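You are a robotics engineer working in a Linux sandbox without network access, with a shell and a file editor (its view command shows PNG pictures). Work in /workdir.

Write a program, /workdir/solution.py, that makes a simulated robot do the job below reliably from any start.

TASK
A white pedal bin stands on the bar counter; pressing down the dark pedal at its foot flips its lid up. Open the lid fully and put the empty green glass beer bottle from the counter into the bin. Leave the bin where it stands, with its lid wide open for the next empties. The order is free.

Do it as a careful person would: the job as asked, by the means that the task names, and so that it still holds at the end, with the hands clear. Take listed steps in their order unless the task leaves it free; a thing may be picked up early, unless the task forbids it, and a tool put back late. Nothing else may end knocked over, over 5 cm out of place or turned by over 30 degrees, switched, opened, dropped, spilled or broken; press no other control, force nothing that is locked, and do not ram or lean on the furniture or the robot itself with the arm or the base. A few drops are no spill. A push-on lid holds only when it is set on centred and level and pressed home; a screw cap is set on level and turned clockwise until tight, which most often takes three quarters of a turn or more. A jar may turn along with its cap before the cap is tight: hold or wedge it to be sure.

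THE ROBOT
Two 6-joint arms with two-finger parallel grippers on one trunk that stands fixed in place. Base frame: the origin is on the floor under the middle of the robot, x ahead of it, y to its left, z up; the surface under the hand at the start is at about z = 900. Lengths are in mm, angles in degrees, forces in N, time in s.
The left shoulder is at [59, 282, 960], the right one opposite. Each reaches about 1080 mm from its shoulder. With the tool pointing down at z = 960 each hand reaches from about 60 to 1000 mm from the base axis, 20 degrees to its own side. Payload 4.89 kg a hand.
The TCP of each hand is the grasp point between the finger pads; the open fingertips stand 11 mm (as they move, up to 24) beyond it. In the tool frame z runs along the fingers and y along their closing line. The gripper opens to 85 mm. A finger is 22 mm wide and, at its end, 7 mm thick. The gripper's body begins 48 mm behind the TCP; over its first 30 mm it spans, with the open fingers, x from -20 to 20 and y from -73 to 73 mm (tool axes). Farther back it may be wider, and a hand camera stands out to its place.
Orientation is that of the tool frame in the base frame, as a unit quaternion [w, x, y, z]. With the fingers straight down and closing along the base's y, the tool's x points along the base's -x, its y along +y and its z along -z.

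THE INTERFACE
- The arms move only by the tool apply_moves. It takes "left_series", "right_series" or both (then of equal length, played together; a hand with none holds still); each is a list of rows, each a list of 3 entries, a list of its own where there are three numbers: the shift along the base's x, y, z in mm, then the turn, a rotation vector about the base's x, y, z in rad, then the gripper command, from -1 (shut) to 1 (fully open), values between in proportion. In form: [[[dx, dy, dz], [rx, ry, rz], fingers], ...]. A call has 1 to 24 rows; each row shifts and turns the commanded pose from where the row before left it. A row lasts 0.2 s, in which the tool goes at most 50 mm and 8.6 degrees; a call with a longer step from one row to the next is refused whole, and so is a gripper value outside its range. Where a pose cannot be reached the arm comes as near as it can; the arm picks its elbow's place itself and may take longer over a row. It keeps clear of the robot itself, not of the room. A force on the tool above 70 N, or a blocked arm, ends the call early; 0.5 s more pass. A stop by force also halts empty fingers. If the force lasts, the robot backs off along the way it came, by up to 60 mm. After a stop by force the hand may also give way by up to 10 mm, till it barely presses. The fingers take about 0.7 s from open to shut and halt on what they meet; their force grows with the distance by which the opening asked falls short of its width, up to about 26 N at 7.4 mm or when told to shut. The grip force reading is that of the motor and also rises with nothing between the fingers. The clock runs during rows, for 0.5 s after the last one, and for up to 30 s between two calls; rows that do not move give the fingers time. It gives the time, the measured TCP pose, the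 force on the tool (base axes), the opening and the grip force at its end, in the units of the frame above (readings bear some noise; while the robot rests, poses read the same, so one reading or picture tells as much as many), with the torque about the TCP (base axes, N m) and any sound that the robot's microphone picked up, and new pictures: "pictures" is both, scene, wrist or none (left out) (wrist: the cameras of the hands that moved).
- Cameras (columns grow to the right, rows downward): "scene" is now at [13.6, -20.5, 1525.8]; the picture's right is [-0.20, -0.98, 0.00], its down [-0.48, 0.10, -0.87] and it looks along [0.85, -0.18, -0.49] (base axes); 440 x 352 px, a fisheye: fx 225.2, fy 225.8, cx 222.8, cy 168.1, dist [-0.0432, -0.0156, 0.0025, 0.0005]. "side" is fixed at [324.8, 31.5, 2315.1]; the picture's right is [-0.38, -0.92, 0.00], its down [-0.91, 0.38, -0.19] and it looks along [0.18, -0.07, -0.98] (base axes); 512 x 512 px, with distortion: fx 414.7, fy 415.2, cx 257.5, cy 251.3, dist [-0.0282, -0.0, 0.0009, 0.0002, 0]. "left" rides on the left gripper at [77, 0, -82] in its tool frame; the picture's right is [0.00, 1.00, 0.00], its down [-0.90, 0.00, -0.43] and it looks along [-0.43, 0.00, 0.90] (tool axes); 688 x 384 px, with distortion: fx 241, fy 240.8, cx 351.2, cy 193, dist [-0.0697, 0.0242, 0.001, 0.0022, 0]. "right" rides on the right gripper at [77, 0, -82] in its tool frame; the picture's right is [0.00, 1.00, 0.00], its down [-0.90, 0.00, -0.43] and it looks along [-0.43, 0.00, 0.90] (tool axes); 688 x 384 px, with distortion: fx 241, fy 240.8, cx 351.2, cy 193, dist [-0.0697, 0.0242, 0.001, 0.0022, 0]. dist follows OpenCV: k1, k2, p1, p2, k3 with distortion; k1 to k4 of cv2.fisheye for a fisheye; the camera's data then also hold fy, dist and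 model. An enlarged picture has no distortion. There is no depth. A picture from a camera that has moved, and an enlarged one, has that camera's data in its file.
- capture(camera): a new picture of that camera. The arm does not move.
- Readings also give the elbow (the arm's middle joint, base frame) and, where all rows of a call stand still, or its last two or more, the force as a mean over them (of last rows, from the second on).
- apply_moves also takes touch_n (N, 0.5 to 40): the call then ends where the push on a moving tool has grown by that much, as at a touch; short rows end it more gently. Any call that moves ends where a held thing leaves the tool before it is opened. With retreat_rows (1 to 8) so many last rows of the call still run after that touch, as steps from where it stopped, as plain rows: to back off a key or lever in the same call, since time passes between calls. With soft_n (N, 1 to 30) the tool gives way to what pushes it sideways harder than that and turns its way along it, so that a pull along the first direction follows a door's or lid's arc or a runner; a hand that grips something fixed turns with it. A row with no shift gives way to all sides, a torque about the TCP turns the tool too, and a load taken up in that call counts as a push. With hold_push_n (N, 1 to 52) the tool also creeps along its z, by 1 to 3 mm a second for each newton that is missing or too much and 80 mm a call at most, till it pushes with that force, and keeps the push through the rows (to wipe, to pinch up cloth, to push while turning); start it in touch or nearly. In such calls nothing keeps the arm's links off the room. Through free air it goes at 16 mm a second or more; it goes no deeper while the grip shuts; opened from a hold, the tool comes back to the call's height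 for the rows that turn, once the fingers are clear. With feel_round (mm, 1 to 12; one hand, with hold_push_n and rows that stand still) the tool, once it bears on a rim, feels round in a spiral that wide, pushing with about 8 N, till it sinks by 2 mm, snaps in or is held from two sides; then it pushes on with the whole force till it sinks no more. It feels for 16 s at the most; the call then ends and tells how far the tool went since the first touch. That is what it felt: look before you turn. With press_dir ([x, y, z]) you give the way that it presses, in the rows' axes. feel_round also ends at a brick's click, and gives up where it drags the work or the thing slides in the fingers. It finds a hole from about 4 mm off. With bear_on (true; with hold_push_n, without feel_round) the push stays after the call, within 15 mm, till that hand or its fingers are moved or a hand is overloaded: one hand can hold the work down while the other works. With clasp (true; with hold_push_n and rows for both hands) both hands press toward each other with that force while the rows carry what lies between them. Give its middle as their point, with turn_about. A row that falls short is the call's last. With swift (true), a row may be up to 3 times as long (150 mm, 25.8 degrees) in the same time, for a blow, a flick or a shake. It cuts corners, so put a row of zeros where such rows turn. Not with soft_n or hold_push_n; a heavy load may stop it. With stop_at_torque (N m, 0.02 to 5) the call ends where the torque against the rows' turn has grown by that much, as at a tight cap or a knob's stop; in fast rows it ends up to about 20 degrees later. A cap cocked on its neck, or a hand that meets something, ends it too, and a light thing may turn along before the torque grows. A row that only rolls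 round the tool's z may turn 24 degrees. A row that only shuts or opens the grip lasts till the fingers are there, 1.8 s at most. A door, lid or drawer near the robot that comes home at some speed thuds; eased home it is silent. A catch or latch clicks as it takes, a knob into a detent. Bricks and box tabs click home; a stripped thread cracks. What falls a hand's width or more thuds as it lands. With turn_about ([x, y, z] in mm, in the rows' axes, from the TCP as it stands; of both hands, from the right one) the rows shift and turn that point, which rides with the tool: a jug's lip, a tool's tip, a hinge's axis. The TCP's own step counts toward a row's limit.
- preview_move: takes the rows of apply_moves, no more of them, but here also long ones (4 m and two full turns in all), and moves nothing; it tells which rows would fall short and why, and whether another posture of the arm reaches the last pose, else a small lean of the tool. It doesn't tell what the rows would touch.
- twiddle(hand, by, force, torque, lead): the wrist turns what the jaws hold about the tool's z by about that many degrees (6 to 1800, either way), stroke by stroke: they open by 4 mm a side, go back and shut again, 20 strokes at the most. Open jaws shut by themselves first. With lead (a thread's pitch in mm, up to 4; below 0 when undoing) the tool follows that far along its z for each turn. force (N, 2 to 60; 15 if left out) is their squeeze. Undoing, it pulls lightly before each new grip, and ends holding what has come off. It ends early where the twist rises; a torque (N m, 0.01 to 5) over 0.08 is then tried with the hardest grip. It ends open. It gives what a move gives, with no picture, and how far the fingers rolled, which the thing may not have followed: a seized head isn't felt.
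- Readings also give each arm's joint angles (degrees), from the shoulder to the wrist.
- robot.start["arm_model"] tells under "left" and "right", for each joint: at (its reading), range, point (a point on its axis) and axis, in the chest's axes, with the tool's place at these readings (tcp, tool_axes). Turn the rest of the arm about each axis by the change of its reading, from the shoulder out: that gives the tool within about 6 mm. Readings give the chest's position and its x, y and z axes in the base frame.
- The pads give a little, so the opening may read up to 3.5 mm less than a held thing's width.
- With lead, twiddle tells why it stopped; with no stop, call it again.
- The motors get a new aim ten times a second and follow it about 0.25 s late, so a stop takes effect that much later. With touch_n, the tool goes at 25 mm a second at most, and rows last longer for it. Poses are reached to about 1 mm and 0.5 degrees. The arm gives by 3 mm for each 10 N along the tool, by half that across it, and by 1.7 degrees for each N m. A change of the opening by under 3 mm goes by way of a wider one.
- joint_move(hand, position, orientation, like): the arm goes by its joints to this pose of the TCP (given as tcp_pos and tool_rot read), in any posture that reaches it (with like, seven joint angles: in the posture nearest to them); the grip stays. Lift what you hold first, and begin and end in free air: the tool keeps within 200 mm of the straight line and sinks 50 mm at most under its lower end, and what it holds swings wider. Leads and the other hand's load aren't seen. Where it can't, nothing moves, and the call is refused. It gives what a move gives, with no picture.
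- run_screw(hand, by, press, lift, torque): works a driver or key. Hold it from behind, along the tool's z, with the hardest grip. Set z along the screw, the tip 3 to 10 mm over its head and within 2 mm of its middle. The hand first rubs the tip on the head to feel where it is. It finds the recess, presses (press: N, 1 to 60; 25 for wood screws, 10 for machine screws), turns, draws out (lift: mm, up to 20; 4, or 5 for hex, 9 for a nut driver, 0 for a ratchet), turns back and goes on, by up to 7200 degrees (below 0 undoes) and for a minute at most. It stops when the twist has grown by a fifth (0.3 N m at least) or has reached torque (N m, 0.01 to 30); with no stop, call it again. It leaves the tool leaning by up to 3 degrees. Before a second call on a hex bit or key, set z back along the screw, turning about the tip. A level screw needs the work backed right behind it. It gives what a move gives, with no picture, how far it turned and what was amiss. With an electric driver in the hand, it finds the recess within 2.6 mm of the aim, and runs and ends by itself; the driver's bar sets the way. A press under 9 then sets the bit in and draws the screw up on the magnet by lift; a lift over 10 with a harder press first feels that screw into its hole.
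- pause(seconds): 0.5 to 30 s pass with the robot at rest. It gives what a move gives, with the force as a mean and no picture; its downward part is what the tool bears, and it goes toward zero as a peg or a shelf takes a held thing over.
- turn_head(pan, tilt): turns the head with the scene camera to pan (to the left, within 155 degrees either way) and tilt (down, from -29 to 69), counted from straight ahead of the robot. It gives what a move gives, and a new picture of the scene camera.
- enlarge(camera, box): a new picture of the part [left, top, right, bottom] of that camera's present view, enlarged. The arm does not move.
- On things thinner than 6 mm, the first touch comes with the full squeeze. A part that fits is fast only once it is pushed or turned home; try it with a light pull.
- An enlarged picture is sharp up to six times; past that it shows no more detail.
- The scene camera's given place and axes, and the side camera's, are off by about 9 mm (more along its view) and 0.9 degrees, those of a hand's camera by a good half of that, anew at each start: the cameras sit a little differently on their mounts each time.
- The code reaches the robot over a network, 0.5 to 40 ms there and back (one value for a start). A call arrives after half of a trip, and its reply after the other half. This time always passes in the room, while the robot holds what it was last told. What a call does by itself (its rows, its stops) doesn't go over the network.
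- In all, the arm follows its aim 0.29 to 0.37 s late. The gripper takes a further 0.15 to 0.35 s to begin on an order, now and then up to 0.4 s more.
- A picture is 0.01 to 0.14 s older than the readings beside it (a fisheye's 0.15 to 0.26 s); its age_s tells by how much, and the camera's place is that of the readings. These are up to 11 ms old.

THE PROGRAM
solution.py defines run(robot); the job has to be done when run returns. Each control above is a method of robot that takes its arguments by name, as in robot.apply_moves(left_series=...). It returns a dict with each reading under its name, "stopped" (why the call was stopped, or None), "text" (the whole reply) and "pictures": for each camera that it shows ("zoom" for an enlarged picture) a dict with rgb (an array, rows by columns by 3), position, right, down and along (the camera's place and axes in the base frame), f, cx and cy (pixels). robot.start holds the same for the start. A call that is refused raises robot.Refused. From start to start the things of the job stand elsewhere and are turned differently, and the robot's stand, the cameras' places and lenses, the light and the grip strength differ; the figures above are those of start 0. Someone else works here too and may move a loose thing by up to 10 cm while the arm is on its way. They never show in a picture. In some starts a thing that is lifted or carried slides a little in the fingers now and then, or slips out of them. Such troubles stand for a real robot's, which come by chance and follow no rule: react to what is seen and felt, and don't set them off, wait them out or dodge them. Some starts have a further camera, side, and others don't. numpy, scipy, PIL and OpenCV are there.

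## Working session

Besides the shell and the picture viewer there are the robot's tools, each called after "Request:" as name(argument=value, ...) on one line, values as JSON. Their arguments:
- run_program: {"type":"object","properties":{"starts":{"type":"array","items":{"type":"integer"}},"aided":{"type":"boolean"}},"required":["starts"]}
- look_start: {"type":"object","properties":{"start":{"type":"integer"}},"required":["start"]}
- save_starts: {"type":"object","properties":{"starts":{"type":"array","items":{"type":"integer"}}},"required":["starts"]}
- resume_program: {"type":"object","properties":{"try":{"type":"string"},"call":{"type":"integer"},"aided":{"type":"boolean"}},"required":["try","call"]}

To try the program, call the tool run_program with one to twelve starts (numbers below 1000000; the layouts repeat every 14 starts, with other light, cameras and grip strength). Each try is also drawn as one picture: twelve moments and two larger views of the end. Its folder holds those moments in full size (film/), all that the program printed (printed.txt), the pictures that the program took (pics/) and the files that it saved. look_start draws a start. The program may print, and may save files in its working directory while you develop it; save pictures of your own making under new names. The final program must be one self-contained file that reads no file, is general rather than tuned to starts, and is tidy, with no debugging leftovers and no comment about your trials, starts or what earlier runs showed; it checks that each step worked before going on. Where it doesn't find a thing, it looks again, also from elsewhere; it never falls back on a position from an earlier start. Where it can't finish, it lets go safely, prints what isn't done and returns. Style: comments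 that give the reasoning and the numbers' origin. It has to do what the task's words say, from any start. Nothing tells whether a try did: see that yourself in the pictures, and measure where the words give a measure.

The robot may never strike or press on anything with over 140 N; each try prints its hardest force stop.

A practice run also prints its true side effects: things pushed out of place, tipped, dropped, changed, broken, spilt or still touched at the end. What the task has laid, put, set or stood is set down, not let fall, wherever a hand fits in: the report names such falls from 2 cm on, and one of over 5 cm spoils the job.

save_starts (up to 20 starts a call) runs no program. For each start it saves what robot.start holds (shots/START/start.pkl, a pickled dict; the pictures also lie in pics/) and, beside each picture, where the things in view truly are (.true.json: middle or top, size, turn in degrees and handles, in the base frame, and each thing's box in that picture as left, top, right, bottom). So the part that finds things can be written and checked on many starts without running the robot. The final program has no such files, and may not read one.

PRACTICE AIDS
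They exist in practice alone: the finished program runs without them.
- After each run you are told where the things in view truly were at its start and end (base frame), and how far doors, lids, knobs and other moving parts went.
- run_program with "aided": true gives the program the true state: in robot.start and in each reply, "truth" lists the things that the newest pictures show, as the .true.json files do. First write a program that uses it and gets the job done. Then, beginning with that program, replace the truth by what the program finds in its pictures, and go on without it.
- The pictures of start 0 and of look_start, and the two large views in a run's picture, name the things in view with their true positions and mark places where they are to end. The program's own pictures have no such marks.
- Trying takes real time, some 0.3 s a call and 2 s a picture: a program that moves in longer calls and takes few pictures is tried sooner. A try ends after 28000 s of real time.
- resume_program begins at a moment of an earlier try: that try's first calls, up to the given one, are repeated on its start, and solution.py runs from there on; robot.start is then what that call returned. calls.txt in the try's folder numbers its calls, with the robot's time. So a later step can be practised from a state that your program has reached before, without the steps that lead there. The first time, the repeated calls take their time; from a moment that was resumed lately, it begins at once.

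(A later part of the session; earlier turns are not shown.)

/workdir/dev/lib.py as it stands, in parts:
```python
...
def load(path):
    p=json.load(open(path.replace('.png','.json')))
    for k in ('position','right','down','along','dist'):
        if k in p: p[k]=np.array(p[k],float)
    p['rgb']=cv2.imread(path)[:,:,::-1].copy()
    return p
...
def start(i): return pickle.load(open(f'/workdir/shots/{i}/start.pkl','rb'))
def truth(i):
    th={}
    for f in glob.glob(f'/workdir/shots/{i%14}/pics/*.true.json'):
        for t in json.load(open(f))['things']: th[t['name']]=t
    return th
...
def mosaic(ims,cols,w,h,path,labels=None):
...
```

```bash
cd /workdir; cat dev/jobbase.py dev/job0.py dev/exp2.py dev/t_plan.py dev/t_plan2.py dev/lib.py
```

```text
OTHER = {'left': 'right', 'right': 'left'}

class Job:
    def __init__(self, robot):
        self.robot, self.now = robot, robot.start
        self.grip = {'left': 85.0, 'right': 85.0}
        self.rng = np.random.default_rng(0)
    def call(self, name, **args):
        reply = getattr(self.robot, name)(**args)
        if 'left_tcp_pos' in reply: self.now = reply
        return reply
    def pose(self, hand):
        w, x, y, z = self.now[hand + '_tool_rot']
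        return np.array(self.now[hand + '_tcp_pos'], float), Rotation.from_quat([x, y, z, w]).as_matrix()
    def joints(self, hand):
        return joints_for(hand, *self.pose(hand))
    def mover(self, hand, opening=None, **kw):
        o = OTHER[hand]
        return Mover(hand, self.room, arm_balls(o, self.joints(o), hand_balls(self.grip[o])), self.grip[hand] if opening is None else opening, **kw)
    def trace(self, hand, pos, rot, pace=40.0, **options):
        step = np.maximum(np.linalg.norm(np.diff(pos, axis=0), axis=1), 330 * Rotation.from_matrix(rot[1:] @ np.swapaxes(rot[:-1], 1, 2)).magnitude())
        s = np.r_[0, np.cumsum(step + 1e-6)]
        turn = Slerp(s, Rotation.from_matrix(rot))
        cuts = np.linspace(0, s[-1], int(s[-1] / pace / 22) + 2)
        for a, b in zip(cuts, cuts[1:]):
            weights = np.r_[0.3, 0.7, np.ones(max(int(np.ceil((b - a) / pace)) - 2, 0)), 0.7, 0.3]
            at = np.minimum(a + (b - a) * np.cumsum(weights) / weights.sum(), s[-1])
            p0, r0 = self.pose(hand)
            p = np.vstack([p0, np.stack([np.interp(at, s, c) for c in pos.T], -1)])
            r = Rotation.concatenate([Rotation.from_matrix(r0), turn(at)])
            rows = [[d.tolist(), w.tolist(), self.grip[hand] / 42.5 - 1] for d, w in zip(np.diff(p, axis=0), (r[1:] * r[:-1].inv()).as_rotvec())]
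            reply = self.call('apply_moves', **{hand + '_series': rows}, **options)
            err = np.linalg.norm(self.pose(hand)[0] - p[-1])
            if reply['stopped'] or err > 8:
                print('  stop', hand, reply['stopped'], round(err), self.now[hand + '_force'])
                return False
        return True
    def follow(self, hand, path, **options):
        return self.trace(hand, *links(hand, resample(path, 300))[:2], **options)
    def line(self, hand, pos, rot=None, **options):
        p, r = self.pose(hand)
        return self.trace(hand, np.array([p, pos]), np.array([r, r if rot is None else rot]), **options)
    def fingers(self, hand, opening):
        self.grip[hand] = opening
        self.call('apply_moves', **{hand + '_series': [[[0, 0, 0], [0, 0, 0], opening / 42.5 - 1]] * 5})
        return self.now[hand + '_grip_width']
    def go(self, mover, goal, **options):
        path = route(mover, self.joints(mover.hand), goal, self.rng)
        print('  route', None if path is None else (len(path), mover.clearance(resample(path, 200)).min().round(), mover.lean(path).max().round()))
        assert path is not None
        return self.follow(mover.hand, path, **options)

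def park(hand):
    return joints_for(hand,np.array([350,400,1330.])*MIRROR[hand],tool_axes(0,0))


OTHER = {'left': 'right', 'right': 'left'}

class Job:
    def __init__(self, robot):
        self.robot, self.now = robot, robot.start
        self.grip = {'left': 85.0, 'right': 85.0}
        self.rng = np.random.default_rng(0)
    def call(self, name, **args):
        reply = getattr(self.robot, name)(**args)
        if 'left_tcp_pos' in reply: self.now = reply
        return reply
    def pose(self, hand):
        w, x, y, z = self.now[hand + '_tool_rot']
        return np.array(self.now[hand + '_tcp_pos'], float), Rotation.from_quat([x, y, z, w]).as_matrix()
    def joints(self, hand):
        return joints_for(hand, *self.pose(hand))
    def mover(self, hand, opening=None, **kw):
        o = OTHER[hand]
        return Mover(hand, self.room, arm_balls(o, self.joints(o), hand_balls(self.grip[o])), self.grip[hand] if opening is None else opening, **kw)
    def trace(self, hand, pos, rot, pace=40.0, **options):
        step = np.maximum(np.linalg.norm(np.diff(pos, axis=0), axis=1), 330 * Rotation.from_matrix(rot[1:] @ np.swapaxes(rot[:-1], 1, 2)).magnitude())
        s = np.r_[0, np.cumsum(step + 1e-6)]
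        turn = Slerp(s, Rotation.from_matrix(rot))
        cuts = np.linspace(0, s[-1], int(s[-1] / pace / 22) + 2)
        for a, b in zip(cuts, cuts[1:]):
            weights = np.r_[0.3, 0.7, np.ones(max(int(np.ceil((b - a) / pace)) - 2, 0)), 0.7, 0.3]
            at = np.minimum(a + (b - a) * np.cumsum(weights) / weights.sum(), s[-1])
            p0, r0 = self.pose(hand)
            p = np.vstack([p0, np.stack([np.interp(at, s, c) for c in pos.T], -1)])
            r = Rotation.concatenate([Rotation.from_matrix(r0), turn(at)])
            rows = [[d.tolist(), w.tolist(), self.grip[hand] / 42.5 - 1] for d, w in zip(np.diff(p, axis=0), (r[1:] * r[:-1].inv()).as_rotvec())]
            reply = self.call('apply_moves', **{hand + '_series': rows}, **options)
            err = np.linalg.norm(self.pose(hand)[0] - p[-1])
            if reply['stopped'] or err > 8:
                print('  stop', hand, reply['stopped'], round(err), self.now[hand + '_force'])
                return False
        return True
    def follow(self, hand, path, **options):
        return self.trace(hand, *links(hand, resample(path, 300))[:2], **options)
    def line(self, hand, pos, rot=None, **options):
        p, r = self.pose(hand)
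        return self.trace(hand, np.array([p, pos]), np.array([r, r if rot is None else rot]), **options)
    def fingers(self, hand, opening):
        self.grip[hand] = opening
        self.call('apply_moves', **{hand + '_series': [[[0, 0, 0], [0, 0, 0], opening / 42.5 - 1]] * 5})
        return self.now[hand + '_grip_width']
    def go(self, mover, goal, **options):
        path = route(mover, self.joints(mover.hand), goal, self.rng)
        print('  route', None if path is None else (len(path), mover.clearance(resample(path, 200)).min().round(), mover.lean(path).max().round()))
        assert path is not None
        return self.follow(mover.hand, path, **options)

def park(hand):
    return joints_for(hand,np.array([350,400,1330.])*MIRROR[hand],tool_axes(0,0))

def run(robot):
    J = Job(robot)
    th = {t['name']: t for t in robot.start['truth']}
    b=th['pedal bin']; l=th['pedal bin lid']
    d=np.array(l['handles'][0])-l['pivot']
    room=J.room=Room(b['centre'][:2],np.arctan2(d[1],d[0]),th['bar lamp switch']['centre'][:2])
    room.bottle=(np.r_[th['empty beer bottle']['centre'][:2],900.],UP)
    n=th['paper napkins']; h=heading(np.radians(n['yaw']))*60; c=np.array(n['centre'])
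    room.clutter=np.array([np.r_[c[:2]+k*h[:2],900,c[:2]+k*h[:2],1005,32] for k in (-1,0,1)]+[[380,520,930,700,520,930,110]])
    def state(tag):
        t={t['name']: t for t in J.now.get('truth',[])}
        print(tag, J.now['time_s'], [(k,v.get('now'),v['centre'],v.get('tilt')) for k,v in t.items() if 'bin' in k or 'beer' in k or k=='pedal'])
    for hand in OTHER:
        J.line(hand, J.pose(hand)[0] + 100 * UP)
        J.go(J.mover(hand), park(hand))
    J.call('turn_head',pan=-8,tilt=28)
    hand='left'
    J.fingers(hand,0)
    room.lid=(0,30,60,94)
    mv=J.mover(hand)
    az,ti,ro,off=grid(np.arange(0,360,15),[15,25,35,45,55],np.arange(0,360,30),[-25,0,25])
    R=tool_axes(az,ti,ro); f=heading(room.facing)
    tip=room.bin+f*158+np.cross(UP,f)*off[:,None]
    cs=[]
    for z in (920,945,990):
        qq=joints_for(hand,tip+z*UP-24*R[...,2],R); ok=in_range(qq); c=np.full(len(qq),-99.)
        g=mv.gaps(qq[ok],pedal=False); g[:,[17,18,21,22]]+=20; c[ok]=g.min(-1); cs.append(c)
    c=np.min(cs,0); k=np.argmax(np.minimum(c,40)-ti*0.1-abs(off)*0.1)
    room.lid=(0,)
    J.go(mv,qq[k],pictures='both')
    J.line(hand,J.pose(hand)[0]-60*UP,touch_n=2,pace=5); print('touch',J.pose(hand)[0]+24*R[k,:,2]); state('touch')
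    for i in range(14):
        J.call('apply_moves',left_series=[[[0,0,-1],[0,0,0],-1]]*3,touch_n=20,pictures='scene')
        print((J.pose(hand)[0]+24*R[k,:,2]).round(1),J.now['left_force'],J.now['stopped'],[ (k,v) for k,v in J.now.items() if 'sound' in k or 'hear' in k]); state('')
        if J.now['left_force'][2]>30: break
    J.line(hand,links(hand,qq[k])[0],pace=8,pictures='scene'); state('lifted')
    J.call('pause',seconds=3); J.call('enlarge',camera='scene',box=[140,30,320,230]); 
    room.lid=(94,)
    J.go(mv,park(hand),pictures='scene'); state('parked')
    hand='right'
    foot=room.bottle[0]
    # side look at the bottle and the lamp
    for p,az in ((foot+[-130,-60,170],30),):
        R=tool_axes(az,50); J.go(J.mover(hand),joints_for(hand,p,R),pictures='wrist')
    al=15
    R0=tool_axes(0,al); hold=(R0.T@(-205*UP),R0.T@UP)
    R=tool_axes(10,al)
    J.go(J.mover(hand),joints_for(hand,foot+205*UP-90*R[:,2],R),pictures='wrist')
    J.line(hand,foot+205*UP,pace=15,pictures='wrist')
    print('width',J.fingers(hand,0),J.now['right_finger_force'],J.now['right_force'])
    room.bottle=None
    J.line(hand,foot+250*UP,pace=12,pictures='both'); state('lifted'); r=J.call('pause',seconds=1); print(r['text'])
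    mv=J.mover(hand,30,hold=hold)
    az,dx,dy=grid(np.arange(0,360,10.),np.arange(-60,61,20),np.arange(-60,61,20)); R=tool_axes(az,al)
    c=np.minimum(*[mv.clearance(joints_for(hand,room.bin+np.c_[dx,dy,0*dx+z+205],R)) for z in (960,1040)]); k=np.argmax(c-np.hypot(dx,dy)*.01); print('place',c[k],az[k],dx[k],dy[k])
    J.go(mv,joints_for(hand,room.bin+[dx[k],dy[k],1040+205],R[k]),pace=25,pictures='both'); state('in')
    J.line(hand,J.pose(hand)[0]-135*UP,pace=5,touch_n=3,pictures='both'); state('down'); print(J.now['text'])
    J.fingers(hand,55)
    J.line(hand,J.pose(hand)[0]-70*R[k,:,2],pace=12,pictures='both'); state('released')
    J.go(J.mover(hand),park(hand),pictures='both'); state('end')
def lid_point(room,angle,a,v,b):
    t=np.radians(angle); f=heading(room.facing)
    return room.bin+np.multiply.outer(-BIN_R+a*np.cos(t)-b*np.sin(t),f)+np.multiply.outer(v,np.cross(UP,f))+np.multiply.outer(1249+a*np.sin(t)+b*np.cos(t),UP)
def run(robot):
    J = Job(robot); J.grip['left']=0
    room=J.room=Room([659,-100],np.pi,[690,-421]); room.bottle=(np.array([420,-336,900.]),UP); room.lid=(68,)
    room.clutter=np.array([[596,60,900,596,140,1000,40],[380,480,930,700,480,930,110.]])
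    def state(tag):
        t={t['name']: t for t in J.now.get('truth',[])}
        print(tag, J.now['time_s'], (J.now['stopped'] or '')[:60], J.now.get('heard'), J.now['right_force'], J.now['right_tcp_pos'], [(v.get('now'),v['centre'],v.get('tilt')) for k,v in t.items() if 'bin' in k or 'beer' in k])
    hand='right'
    def look(cam,target,zoom=None):
        cam=np.array(cam,float); d=unit(np.array(target,float)-cam)
        C=tool_axes(np.degrees(np.arctan2(d[1],d[0])),np.degrees(np.arccos(-d[2])),np.arange(-180,180,15))
        R=C@Rotation.from_euler('y',25.5,degrees=True).as_matrix()
        q=joints_for(hand,cam-R@[77,0,-82],R); mv=J.mover(hand); c=mv.clearance(q); k=np.argmax(np.minimum(c,35)-np.nan_to_num(np.abs(q[:,5]))*3); print('look',c[k])
        if c[k]<15: return
        J.go(mv,q[k],pictures='wrist'); J.call('enlarge',camera=hand,box=zoom or [180,95,520,290])
    look([440,-450,1330],[700,-340,1280]); look([640,-650,1330],[700,-340,1280]); look([560,-330,1500],[700,-340,1250])
    look([400,-640,1100],[420,-336,1020],[120,60,580,330])
    J.fingers(hand,0); mv=J.mover(hand)
    az,ti,ro,a,v=grid(np.arange(-60,100,15),[45,60,75,90],np.arange(0,360,45),[70,110,150,190],[-60,-30,0,30,60])
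    R=tool_axes(az,ti,ro); cs=[]
    for ang,b in ((68,-40),(68,-6),(81,-6),(94,-6)):
        room.lid=(ang,); qq=joints_for(hand,lid_point(room,ang,a,v,b)-24*R[...,2],R); ok=in_range(qq); c=np.full(len(qq),-99.)
        g=mv.gaps(qq[ok]); g[:,[17,18,21,22]]+=30; c[ok]=g.min(-1); cs.append(c)
    c=np.min(cs,0); k=np.argmax(np.minimum(c,25)+a*0.02); print('push',c[k],az[k],ti[k],ro[k],a[k],v[k])
    room.lid=(68,)
    J.go(mv,joints_for(hand,lid_point(room,68,a[k],v[k],-40)-24*R[k,:,2],R[k]),pictures='both'); state('standoff')
    for ang in (66,70,74,80,86,90,94,98,102):
        ok=J.line(hand,lid_point(room,ang,a[k],v[k],-6)-24*R[k,:,2],pace=5,touch_n=4,pictures='scene'); state(ang)
        if not ok: break
    J.line(hand,lid_point(room,80,a[k],v[k],-30)-24*R[k,:,2],pace=10,pictures='both'); state('back')
    room.lid=(94,)
    J.line('left',J.pose('left')[0]+75*UP,pace=8,pictures='scene'); state('released')
    J.go(J.mover('left'),joints_for('left',np.array([350,400,1330.]),tool_axes(0,0)))
    look([560,-100,1480],[680,-100,1100]); look([470,-250,1400],[790,-100,1370])
    J.fingers(hand,85)
    foot=room.bottle[0]; al=30
    R0=tool_axes(0,al); hold=(R0.T@(-205*UP),R0.T@UP)
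    R=tool_axes(0,al)
    J.go(J.mover(hand),joints_for(hand,foot+205*UP-90*R[:,2],R),pictures='wrist')
    J.line(hand,foot+205*UP,pace=15,pictures='wrist')
    print('width',J.fingers(hand,0),J.now['right_finger_force'],J.now['right_force'])
    room.bottle=None
    J.line(hand,foot+250*UP,pace=12,pictures='both'); state('lifted'); r=J.call('pause',seconds=1); print({k:v for k,v in r.items() if 'right' in k and ('force' in k or 'torque' in k or 'grip' in k)})
    mv=J.mover(hand,30,hold=hold)
    az,dx,dy=grid(np.arange(0,360,10.),np.arange(-60,61,20),np.arange(-60,61,20)); R=tool_axes(az,al)
    c=np.minimum(*[mv.clearance(joints_for(hand,room.bin+np.c_[dx,dy,0*dx+z+205],R)) for z in (940,1020)]); k=np.argmax(c-np.hypot(dx,dy)*.01); print('place',c[k],az[k],dx[k],dy[k])
    J.go(mv,joints_for(hand,room.bin+[dx[k],dy[k],1020+205],R[k]),pace=25,pictures='both'); state('in')
    J.line(hand,J.pose(hand)[0]-115*UP,pace=5,touch_n=3,pictures='both'); state('down')
    J.fingers(hand,55)
    J.line(hand,J.pose(hand)[0]-70*R[k,:,2],pace=12,pictures='both'); state('released')
    J.go(J.mover(hand),joints_for(hand,np.array([350,-400,1330.]),tool_axes(0,0)),pictures='both'); state('end')
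from core import *
from lib import truth
import time, sys
def true_room(th):
    b=th['pedal bin']; l=th['pedal bin lid']
    room=Room(np.r_[b['centre'][:2],900.],b['yaw']-90.)
    room.lamp=np.r_[th['bar lamp switch']['centre'][:2],900.]+[33,0,0]; room.lamp_facing=103.
    room.bottle=(np.r_[th['empty beer bottle']['centre'][:2],900.],UP)
    n=th['paper napkins']; h=heading(n['yaw']); c=np.array(n['centre'])
    room.clutter=lambda p: np.minimum(to_block(np.abs((p-c)@h)-78,np.abs((p-c)@np.cross(UP,h))-30,p[...,2]-1030),to_block(c[1]+110-p[...,1],p[...,2]-1000,300-p[...,0]))
    return room
def park(hand): return joints_for(hand,np.array([330,400,1380.])*MIRROR[hand],tool_axes(0,0))
def desc(rot): return f"az{azimuth_of(rot[:,2]):.0f} t{np.degrees(np.arccos(-rot[2,2])):.0f}"
if __name__=='__main__':
  rng=np.random.default_rng(0)
  for i in map(int,sys.argv[1:]):
    room=true_room(truth(i)); print('layout',i,room.bin[:2],round(room.facing))
    for hand in HANDS:
        t=time.time()
        oth=arm_balls(OTHER[hand],park(OTHER[hand]),hand_balls(85))
        pp=pedal_poses(Arm(hand,room,oth,0)); s=f'  {hand}: '
        if pp:
            sc,tcp,rot=pp[0]; s+=f'pedal {sc:.0f} {desc(rot)} '
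            lp=lid_poses(Arm(OTHER[hand],room,arm_balls(hand,joints_for(hand,tcp-22*UP,rot),hand_balls(0)),0))
            if lp: s+=f'lid {lp[0][0]:.0f} {lp[0][1]} {desc(lp[0][2])}'
        s+=f' ({time.time()-t:.1f}s)|'
        op=replace(room,lid=(94,))
        for al in (-45,-30,-15,0,15,30,45):
            pk=pick_poses(Arm(hand,op,oth,85),al); car=Arm(hand,replace(op,bottle=None),oth,30,held_at(al)); pl=place_poses(car)
            s+=f' {al}:{pk[0][0] if pk else -1:.0f}/{pl[0][0] if pl else -1:.0f}'
        print(s,flush=True)
from t_plan import *
def why(arm,tcp,rot,touching=()):
    q=joints_for(arm.hand,tcp,rot); tool=hand_balls(arm.opening)
    if arm.held is not None: tool=np.vstack([tool,np.c_[arm.held[0]+BOTTLE_BALLS[:,:1]*arm.held[1],BOTTLE_BALLS[:,1]]])
    p,r=arm_balls(arm.hand,q,tool); f=arm.room.distances(p); f['other']=to_balls(p,*arm.other)-15
    for n in touching: f[n][FINGERS]=f[n][HELD]=999
    o=sorted([((v-r).min(),n,(v-r).argmin()) for n,v in f.items()])[:3]
    return ' '.join(f'{n}[{k}]{g:.0f}' for g,n,k in o)+f' q{np.degrees(q).round().astype(int).tolist()}'
if __name__=='__main__':
  rng=np.random.default_rng(0)
  for i in map(int,sys.argv[1:]):
    room=true_room(truth(i)); print('layout',i,room.bin[:2],round(room.facing))
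    for hand in HANDS:
        t=time.time()
        oth=arm_balls(OTHER[hand],park(OTHER[hand]),hand_balls(85))
        A=Arm(hand,room,oth,0); pp=pedal_poses(A,rng)
        if pp:
            sc,tcp,rot=pp[0]; print(f'  {hand}: pedal {sc:.0f} {desc(rot)}',why(A,tcp-30*UP,rot,['pedal','counter']))
            B=Arm(OTHER[hand],room,arm_balls(hand,joints_for(hand,tcp-30*UP,rot),hand_balls(0)),0); lp=lid_poses(B,rng)
            if lp:
                sc,spot,rot=lp[0]; B.room=replace(room,lid=(68,)); print(f'     lid {sc:.0f} {np.round(spot)} {desc(rot)}',why(B,room.on_lid(68,*spot,-10)-24*rot[:,2],rot,['lid']))
        op=replace(room,lid=(94,)); s=f'  {hand} ({time.time()-t:.1f}s)'; best=None
        for al in (-40,-35,-30,-22,-12,0,12,22,30,35):
            pk=pick_poses(Arm(hand,op,oth,85),al); car=Arm(hand,replace(op,bottle=None),oth,30,held_at(al)); pl=place_poses(car,rng)
            s+=f' {al}:{pk[0][0] if pk else -1:.0f}/{pl[0][0] if pl else -1:.0f}'
            if pl and (best is None or pl[0][0]>best[0]): best=(pl[0][0],al,why(car,*pl[0][1:],['counter']),desc(pl[0][2]))
        print(s,'\n      ',best,flush=True)
import numpy as np, cv2, json, pickle, glob
def load(path):
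    p=json.load(open(path.replace('.png','.json')))
    for k in ('position','right','down','along','dist'):
        if k in p: p[k]=np.array(p[k],float)
    p['rgb']=cv2.imread(path)[:,:,::-1].copy()
    return p
def axes(p): return np.array([p['right'],p['down'],p['along']])
def project(p,X):
    c=(np.asarray(X,float)-p['position'])@axes(p).T
    z=np.maximum(c[...,2],1e-6); x=c[...,0]/z; y=c[...,1]/z
    m=p.get('model'); 
    if m=='fisheye':
        rr=np.hypot(c[...,0],c[...,1])+1e-9; t=np.arctan2(rr,c[...,2]); k=p['dist']
        td=t*(1+k[0]*t**2+k[1]*t**4+k[2]*t**6+k[3]*t**8); x=c[...,0]/rr*td; y=c[...,1]/rr*td
    elif m=='radial':
        k1,k2,p1,p2,k3=p['dist']; r2=x*x+y*y; g=1+k1*r2+k2*r2**2+k3*r2**3
        x,y=x*g+2*p1*x*y+p2*(r2+2*x*x), y*g+p1*(r2+2*y*y)+2*p2*x*y
    return np.stack([p['f']*x+p['cx'],p.get('fy',p['f'])*y+p['cy']],-1)
def ray(p,uv):
    uv=np.array(uv,float).reshape(-1,1,2); K=np.array([[p['f'],0,p['cx']],[0,p.get('fy',p['f']),p['cy']],[0,0,1]])
    m=p.get('model')
    if m=='fisheye': n=cv2.fisheye.undistortPoints(uv,K,np.array(p['dist']))
    elif m=='radial': n=cv2.undistortPoints(uv,K,np.array(p['dist']))
    else: n=cv2.undistortPoints(uv,K,None)
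    d=np.c_[n[:,0],np.ones(len(n))]@axes(p); return d/np.linalg.norm(d,axis=1)[:,None]
def hit(p,uv,axis,val):
    d=ray(p,uv); t=(val-p['position'][axis])/d[:,axis]; return p['position']+d*t[:,None]
def tri(obs):
    A=np.zeros((3,3));b=np.zeros(3)
    for p,uv in obs:
        d=ray(p,uv)[0]; M=np.eye(3)-np.outer(d,d); A+=M; b+=M@p['position']
    X=np.linalg.solve(A,b); return X.round(0),[np.round(np.linalg.norm(np.cross(X-p['position'],ray(p,uv)[0])),1) for p,uv in obs]
def start(i): return pickle.load(open(f'/workdir/shots/{i}/start.pkl','rb'))
def truth(i):
    th={}
    for f in glob.glob(f'/workdir/shots/{i%14}/pics/*.true.json'):
        for t in json.load(open(f))['things']: th[t['name']]=t
    return th
def bright(rgb,g=0.65): return (255*(rgb[:,:,::-1]/255.)**g).astype(np.uint8)
def mosaic(ims,cols,w,h,path,labels=None):
    out=[]
    for k,im in enumerate(ims):
        c=np.zeros((h,w,3),np.uint8); s=min(w/im.shape[1],h/im.shape[0]); im=cv2.resize(im,None,fx=s,fy=s,interpolation=cv2.INTER_CUBIC if s>1 else cv2.INTER_AREA)[:h,:w]; c[:im.shape[0],:im.shape[1]]=im
        if labels is not None: cv2.putText(c,str(labels[k]),(3,16),0,0.55,(0,255,255),1,cv2.LINE_AA)
        out.append(c)
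    while len(out)%cols: out.append(np.zeros((h,w,3),np.uint8))
    cv2.imwrite(path,np.vstack([np.hstack(out[k:k+cols]) for k in range(0,len(out),cols)]))
```

View /workdir/dev/scene_a.png

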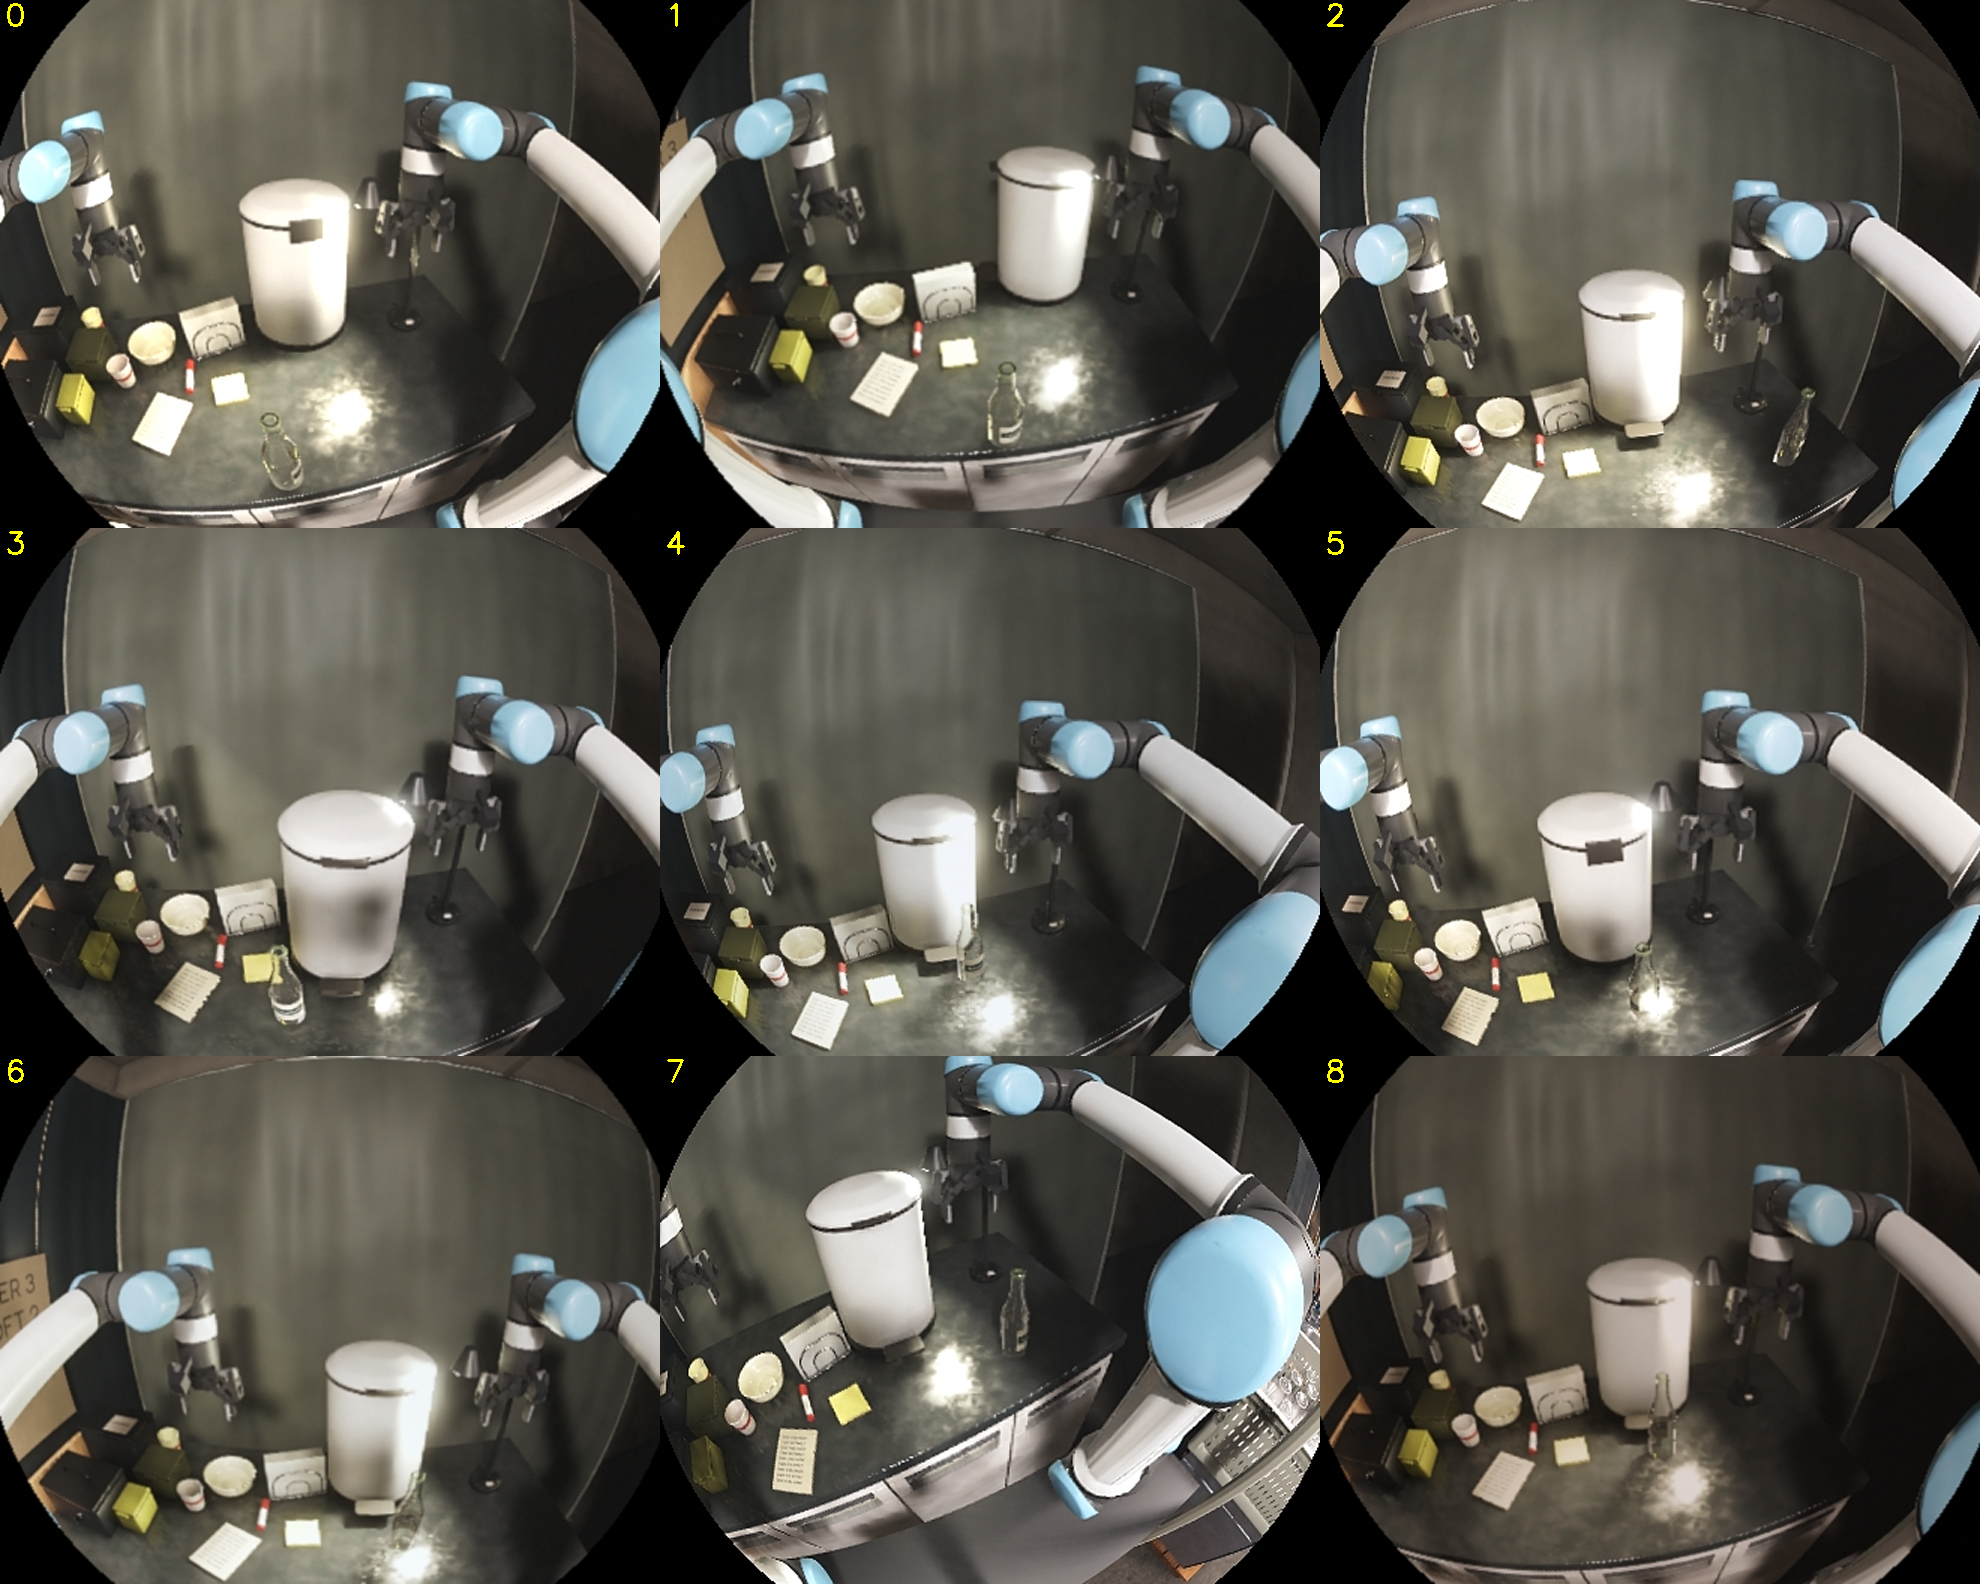

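```bash
cd /workdir; ls runs/007_start7 runs/007_start7/pics | head -80; cat runs/007_start7/printed.txt | cut -c1-260 | tail -40; python3 -c "
import sys; sys.path.insert(0,'dev')
from lib import *
t=truth(0)
for k,v in t.items(): print(k,v)
s=start(0); print(s.keys()); print(s['text'][:1500])
"
```

```text
runs/007_start7:
calls.txt
film
film.png
pics
printed.txt
solution.py

runs/007_start7/pics:
028_scene.json
028_scene.png
029_right.json
029_right.png
030_zoom.json
030_zoom.png
031_right.json
031_right.png
033_zoom.json
033_zoom.png
034_right.json
034_right.png
036_zoom.json
036_zoom.png
037_right.json
037_right.png
039_zoom.json
039_zoom.png
041_right.json
041_right.png
041_scene.json
041_scene.png
042_right.json
042_right.png
042_scene.json
042_scene.png
043_scene.json
043_scene.png
044_scene.json
044_scene.png
045_scene.json
045_scene.png
046_scene.json
046_scene.png
047_scene.json
047_scene.png
048_scene.json
048_scene.png
049_scene.json
049_scene.png
050_scene.json
050_scene.png
051_right.json
051_right.png
051_scene.json
051_scene.png
052_scene.json
052_scene.png
055_right.json
055_right.png
056_zoom.json
056_zoom.png
057_right.json
057_right.png
059_zoom.json
059_zoom.png
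061_right.json
061_right.png
063_right.json
063_right.png
065_right.json
065_right.png
065_scene.json
065_scene.png
067_right.json
067_right.png
067_scene.json
067_scene.png
068_right.json
068_right.png
068_scene.json
look 95.81648940136091
  route (17, np.float64(66.0), np.float64(0.0))
look 67.87583517763727
  route (32, np.float64(68.0), np.float64(0.0))
look 73.4326412132975
  route (27, np.float64(43.0), np.float64(0.0))
look 48.0468012514209
  route (35, np.float64(40.0), np.float64(0.0))
push 25.322291856821565 -15 90 0 190 -60
  route (60, np.float64(25.0), np.float64(0.0))
standoff 68.7  None [-0.1, -0.5, 0.6] [651.8, -33.9, 1409.3] [(68.2, [750.0, -100.0, 1371.0], None), (None, [420.0, -336.0, 1014.0], 0), (None, [659.0, -100.0, 1072.0], 0)]
66 71.0  None [-0.3, -0.1, -0.2] [678.7, -33.8, 1420.8] [(68.2, [750.0, -100.0, 1371.0], None), (None, [420.0, -336.0, 1014.0], 0), (None, [659.0, -100.0, 1072.0], 0)]
70 72.7  None [0.4, -0.3, 0.2] [689.5, -34.2, 1425.2] [(70.0, [754.0, -100.0, 1372.0], None), (None, [420.0, -336.0, 1014.0], 0), (None, [659.0, -100.0, 1072.0], 0)]
74 74.3  None [-0.6, 0.1, -0.1] [703.1, -33.7, 1430.4] [(74.1, [763.0, -100.0, 1374.0], None), (None, [420.0, -336.0, 1014.0], 0), (None, [659.0, -100.0, 1072.0], 0)]
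80 76.1  None [0.0, -0.1, 0.9] [722.5, -33.5, 1434.9] [(79.8, [776.0, -100.0, 1376.0], None), (None, [420.0, -336.0, 1014.0], 0), (None, [659.0, -100.0, 1072.0], 0)]
86 78.0  None [0.0, -0.4, -0.5] [740.8, -33.4, 1437.8] [(85.1, [787.0, -100.0, 1376.0], None), (None, [420.0, -336.0, 1014.0], 0), (None, [659.0, -100.0, 1072.0], 0)]
90 79.6  None [0.6, -0.5, 0.5] [754.6, -34.2, 1438.4] [(89.1, [796.0, -100.0, 1375.0], None), (None, [420.0, -336.0, 1014.0], 0), (None, [659.0, -100.0, 1072.0], 0)]
94 81.2  None [-0.4, -0.3, -0.2] [768.1, -33.7, 1439.5] [(94.0, [807.0, -100.0, 1374.0], None), (None, [420.0, -336.0, 1014.0], 0), (None, [659.0, -100.0, 1072.0], 0)]
  stop right stopped in row 4 (right hand): the force on the tool changed by as much as was asked; the commanded pose now lies on the row's line, as far along as the tool got 10 [-2.0, -0.3, -0.9]
98 82.5 stopped in row 4 (right hand): the force on the tool changed None [-2.0, -0.3, -0.9] [771.0, -34.0, 1439.4] [(94.0, [807.0, -100.0, 1374.0], None), (None, [420.0, -336.0, 1014.0], 0), (None, [659.0, -100.0, 1072.0], 0)]
back 85.2  None [0.1, -0.1, -0.1] [698.6, -34.9, 1431.2] [(94.0, [807.0, -100.0, 1374.0], None), (None, [420.0, -336.0, 1014.0], 0), (None, [659.0, -100.0, 1072.0], 0)]
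released 88.2  None [0.4, 0.4, 0.4] [698.8, -34.7, 1431.1] [(94.0, [807.0, -100.0, 1374.0], None), (None, [420.0, -336.0, 1014.0], 0), (None, [659.0, -100.0, 1072.0], 0)]
  route (60, np.float64(25.0), np.float64(0.0))
look 113.18719896174844
  route (37, np.float64(41.0), np.float64(0.0))
look 83.92895330266686
  route (29, np.float64(84.0), np.float64(0.0))
  route (18, np.float64(51.0), np.float64(0.0))
width 27.2 40.6 [-0.1, -1.1, -0.1]
lifted 115.3  None [0.0, 0.2, -2.2] [420.4, -335.5, 1150.0] [(94.0, [807.0, -100.0, 1374.0], None), (None, [420.0, -336.0, 1059.0], 0), (None, [659.0, -100.0, 1072.0], 0)]
{'right_force': [0.1, 0.8, -2.6], 'right_mean force': [-0.04, 0.22, -2.13], 'right_ft_torque': [-0.02, -0.02, -0.01], 'right_grip_width': 27.2, 'right_finger_force': 40.9}
place 18.000000000000227 60.0 20 40
  route (58, np.float64(23.0), np.float64(26.0))
in 127.6  None [-0.4, -0.1, -1.9] [678.6, -60.2, 1225.2] [(94.0, [807.0, -100.0, 1374.0], None), (None, [675.0, -66.0, 1135.0], 5), (None, [659.0, -100.0, 1072.0], 0)]
  stop right stopped in row 11 (right hand): the force on the tool changed by as much as was asked; the commanded pose now lies on the row's line, as far along as the tool got 21 [0.8, -0.3, -1.6]
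down 133.7 stopped in row 11 (right hand): the force on the tool change None [0.8, -0.3, -1.6] [678.5, -60.5, 1130.7] [(94.0, [807.0, -100.0, 1374.0], None), (None, [675.0, -66.0, 1040.0], 5), (None, [659.0, -100.0, 1072.0], 0)]
released 138.0  None [3.8, 6.4, -3.5] [662.1, -89.1, 1190.0] [(94.0, [800.0, -108.0, 1374.0], None), (None, [662.0, -83.0, 1038.0], 0), (None, [652.0, -109.0, 1072.0], 0)]
  route (29, np.float64(-17.0), np.float64(0.0))
end 142.4  None [0.1, -0.3, -0.4] [348.1, -402.8, 1330.4] [(94.0, [798.0, -109.0, 1374.0], None), (None, [660.0, -86.0, 1038.0], 0), (None, [650.0, -111.0, 1072.0], 0)]
pedal bin lid {'name': 'pedal bin lid', 'centre': [729.0, -83.0, 1263.0], 'handles': [[864.0, -69.0, 1251.0]], 'moves': 'turns', 'axis': [0.1, -0.99, 0.0], 'pivot': [604.0, -96.0, 1249.0], 'now': -0.0, 'shut_open': [0.0, 94.0]}
empty beer bottle {'name': 'empty beer bottle', 'centre': [267.0, 10.0, 1014.0], 'size': [60.0, 60.0, 228.0], 'yaw': -16.0, 'tilt': 0, 'foot_top_z': [900.0, 1128.0]}
pedal bin {'name': 'pedal bin', 'centre': [728.0, -83.0, 1072.0], 'size': [250.0, 250.0, 345.0], 'yaw': 96.0, 'tilt': 0, 'foot_top_z': [900.0, 1245.0], 'box': [-20, 184, 237, 401]}
paper cup {'name': 'paper cup', 'centre': [543.0, 402.0, 933.0], 'size': [66.0, 66.0, 65.0], 'yaw': -90.0, 'tilt': 0, 'foot_top_z': [900.0, 965.0], 'box': [403, 135, 451, 182]}
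paper napkins {'name': 'paper napkins', 'centre': [659.0, 150.0, 966.0], 'size': [147.0, 37.0, 124.0], 'yaw': -70.0, 'tilt': 0, 'foot_top_z': [904.0, 1028.0], 'box': [215, 190, 320, 266]}
marker pen {'name': 'marker pen', 'centre': [550.0, 216.0, 909.0], 'size': [100.0, 20.0, 18.0], 'yaw': 5.0, 'tilt': 0, 'foot_top_z': [900.0, 918.0], 'box': [302, 126, 321, 184]}
cream bowl {'name': 'cream bowl', 'centre': [640.0, 326.0, 928.0], 'size': [140.0, 136.0, 56.0], 'yaw': -90.0, 'tilt': 0, 'foot_top_z': [900.0, 956.0], 'box': [334, 174, 416, 247]}
order pad {'name': 'order pad', 'centre': [413.0, 277.0, 904.0], 'size': [100.0, 150.0, 8.0], 'yaw': -110.0, 'tilt': 0, 'foot_top_z': [900.0, 908.0], 'box': [300, 0, 395, 126]}
bar lamp switch {'name': 'bar lamp switch', 'centre': [640.0, -371.0, 919.0], 'handles': [[640.0, -371.0, 922.0]], 'moves': 'turns', 'axis': [1.0, 0.0, 0.0], 'pivot': [640.0, -370.0, 917.0], 'now': 10.0, 'shut_open': [-10.0, 10.0], 'box': [8, 203, 24, 210]}
olive money case lid {'name': 'olive money case lid', 'centre': [599.0, 521.0, 979.0], 'handles': [[529.0, 516.0, 979.0]], 'moves': 'turns', 'axis': [-0.07, 1.0, 0.0], 'pivot': [665.0, 526.0, 972.0], 'now': -0.0, 'shut_open': [0.0, 95.0], 'box': [458, 151, 549, 236]}
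sticky notes {'name': 'sticky notes', 'centre': [505.0, 114.0, 905.0], 'size': [76.0, 76.0, 10.0], 'yaw': -80.0, 'tilt': 0, 'foot_top_z': [900.0, 910.0], 'box': [219, 102, 279, 157]}
yellow token tin lid {'name': 'yellow token tin lid', 'centre': [438.0, 529.0, 969.0], 'handles': [[378.0, 524.0, 969.0]], 'moves': 'turns', 'axis': [-0.07, 1.0, 0.0], 'pivot': [494.0, 533.0, 962.0], 'now': -0.0, 'shut_open': [0.0, 95.0], 'box': [496, 30, 572, 133]}
napkin holder {'name': 'napkin holder', 'centre': [659.0, 150.0, 947.0], 'size': [150.0, 55.0, 93.0], 'yaw': -70.0, 'tilt': 0, 'foot_top_z': [900.0, 993.0], 'box': [236, 185, 322, 231]}
olive money case {'name': 'olive money case', 'centre': [600.0, 521.0, 935.0], 'size': [120.0, 130.0, 71.0], 'yaw': -86.0, 'tilt': 0, 'foot_top_z': [900.0, 971.0], 'box': [443, 143, 541, 230]}
yellow token tin {'name': 'yellow token tin', 'centre': [439.0, 529.0, 930.0], 'size': [70.0, 110.0, 61.0], 'yaw': -86.0, 'tilt': 0, 'foot_top_z': [900.0, 961.0], 'box': [477, 44, 514, 129]}
dict_keys(['stopped', 'text', 'time_s', 'left_tcp_pos', 'left_tool_rot', 'left_force', 'left_ft_torque', 'left_grip_width', 'left_finger_force', 'left_joint angles', 'left_elbow', 'right_tcp_pos', 'right_tool_rot', 'right_force', 'right_ft_torque', 'right_grip_width', 'right_finger_force', 'right_joint angles', 'right_elbow', 'chest position', 'chest axes', 'head pan, tilt', 'pictures', 'arm_model'])
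time_s: 0.0
left_tcp_pos: [512.7, 282.0, 1229.6]
left_tool_rot: [0.0, 0.0, 1.0, 0.0]
left_force: [0.0, -0.3, -0.1]
left_ft_torque: [-0.01, 0.03, -0.02]
left_grip_width: 84.9
left_finger_force: 0.1
left_joint angles: [0.5, -3.8, 0.0, 80.9, 77.1, 90.0, 0.5]
left_elbow: [31.7, 412.8, 1385.2]
right_tcp_pos: [512.7, -281.8, 1229.4]
right_tool_rot: [0.0, 0.0, 1.0, 0.0]
right_force: [0.2, 0.2, -0.3]
right_ft_torque: [0.0, 0.03, 0.0]
right_grip_width: 85.0
right_finger_force: 0.1
right_joint angles: [0.5, -3.8, 0.0, 81.0, 77.1, 90.0, 0.5]
right_elbow: [29.6, -415.6, 1384.3]
chest position: [0.1, 0.1, 959.9]
chest axes: [[1.0, 0.0, 0.0], [0.0, 1.0, 0.0], [0.0, 0.0, 1.0]]
head pan, tilt: [-11.6, 29.7]
```

```bash
cd /workdir/dev; python3 -c "
from lib import *
fs=['029_right','031_right','034_right','037_right','039_zoom','055_right','057_right','061_right','063_right']
mosaic([load('../runs/007_start7/pics/'+f+'.png')['rgb'][:,:,::-1] for f in fs],3,688,384,'m.png',fs)
"
```

```text
(no output)
```

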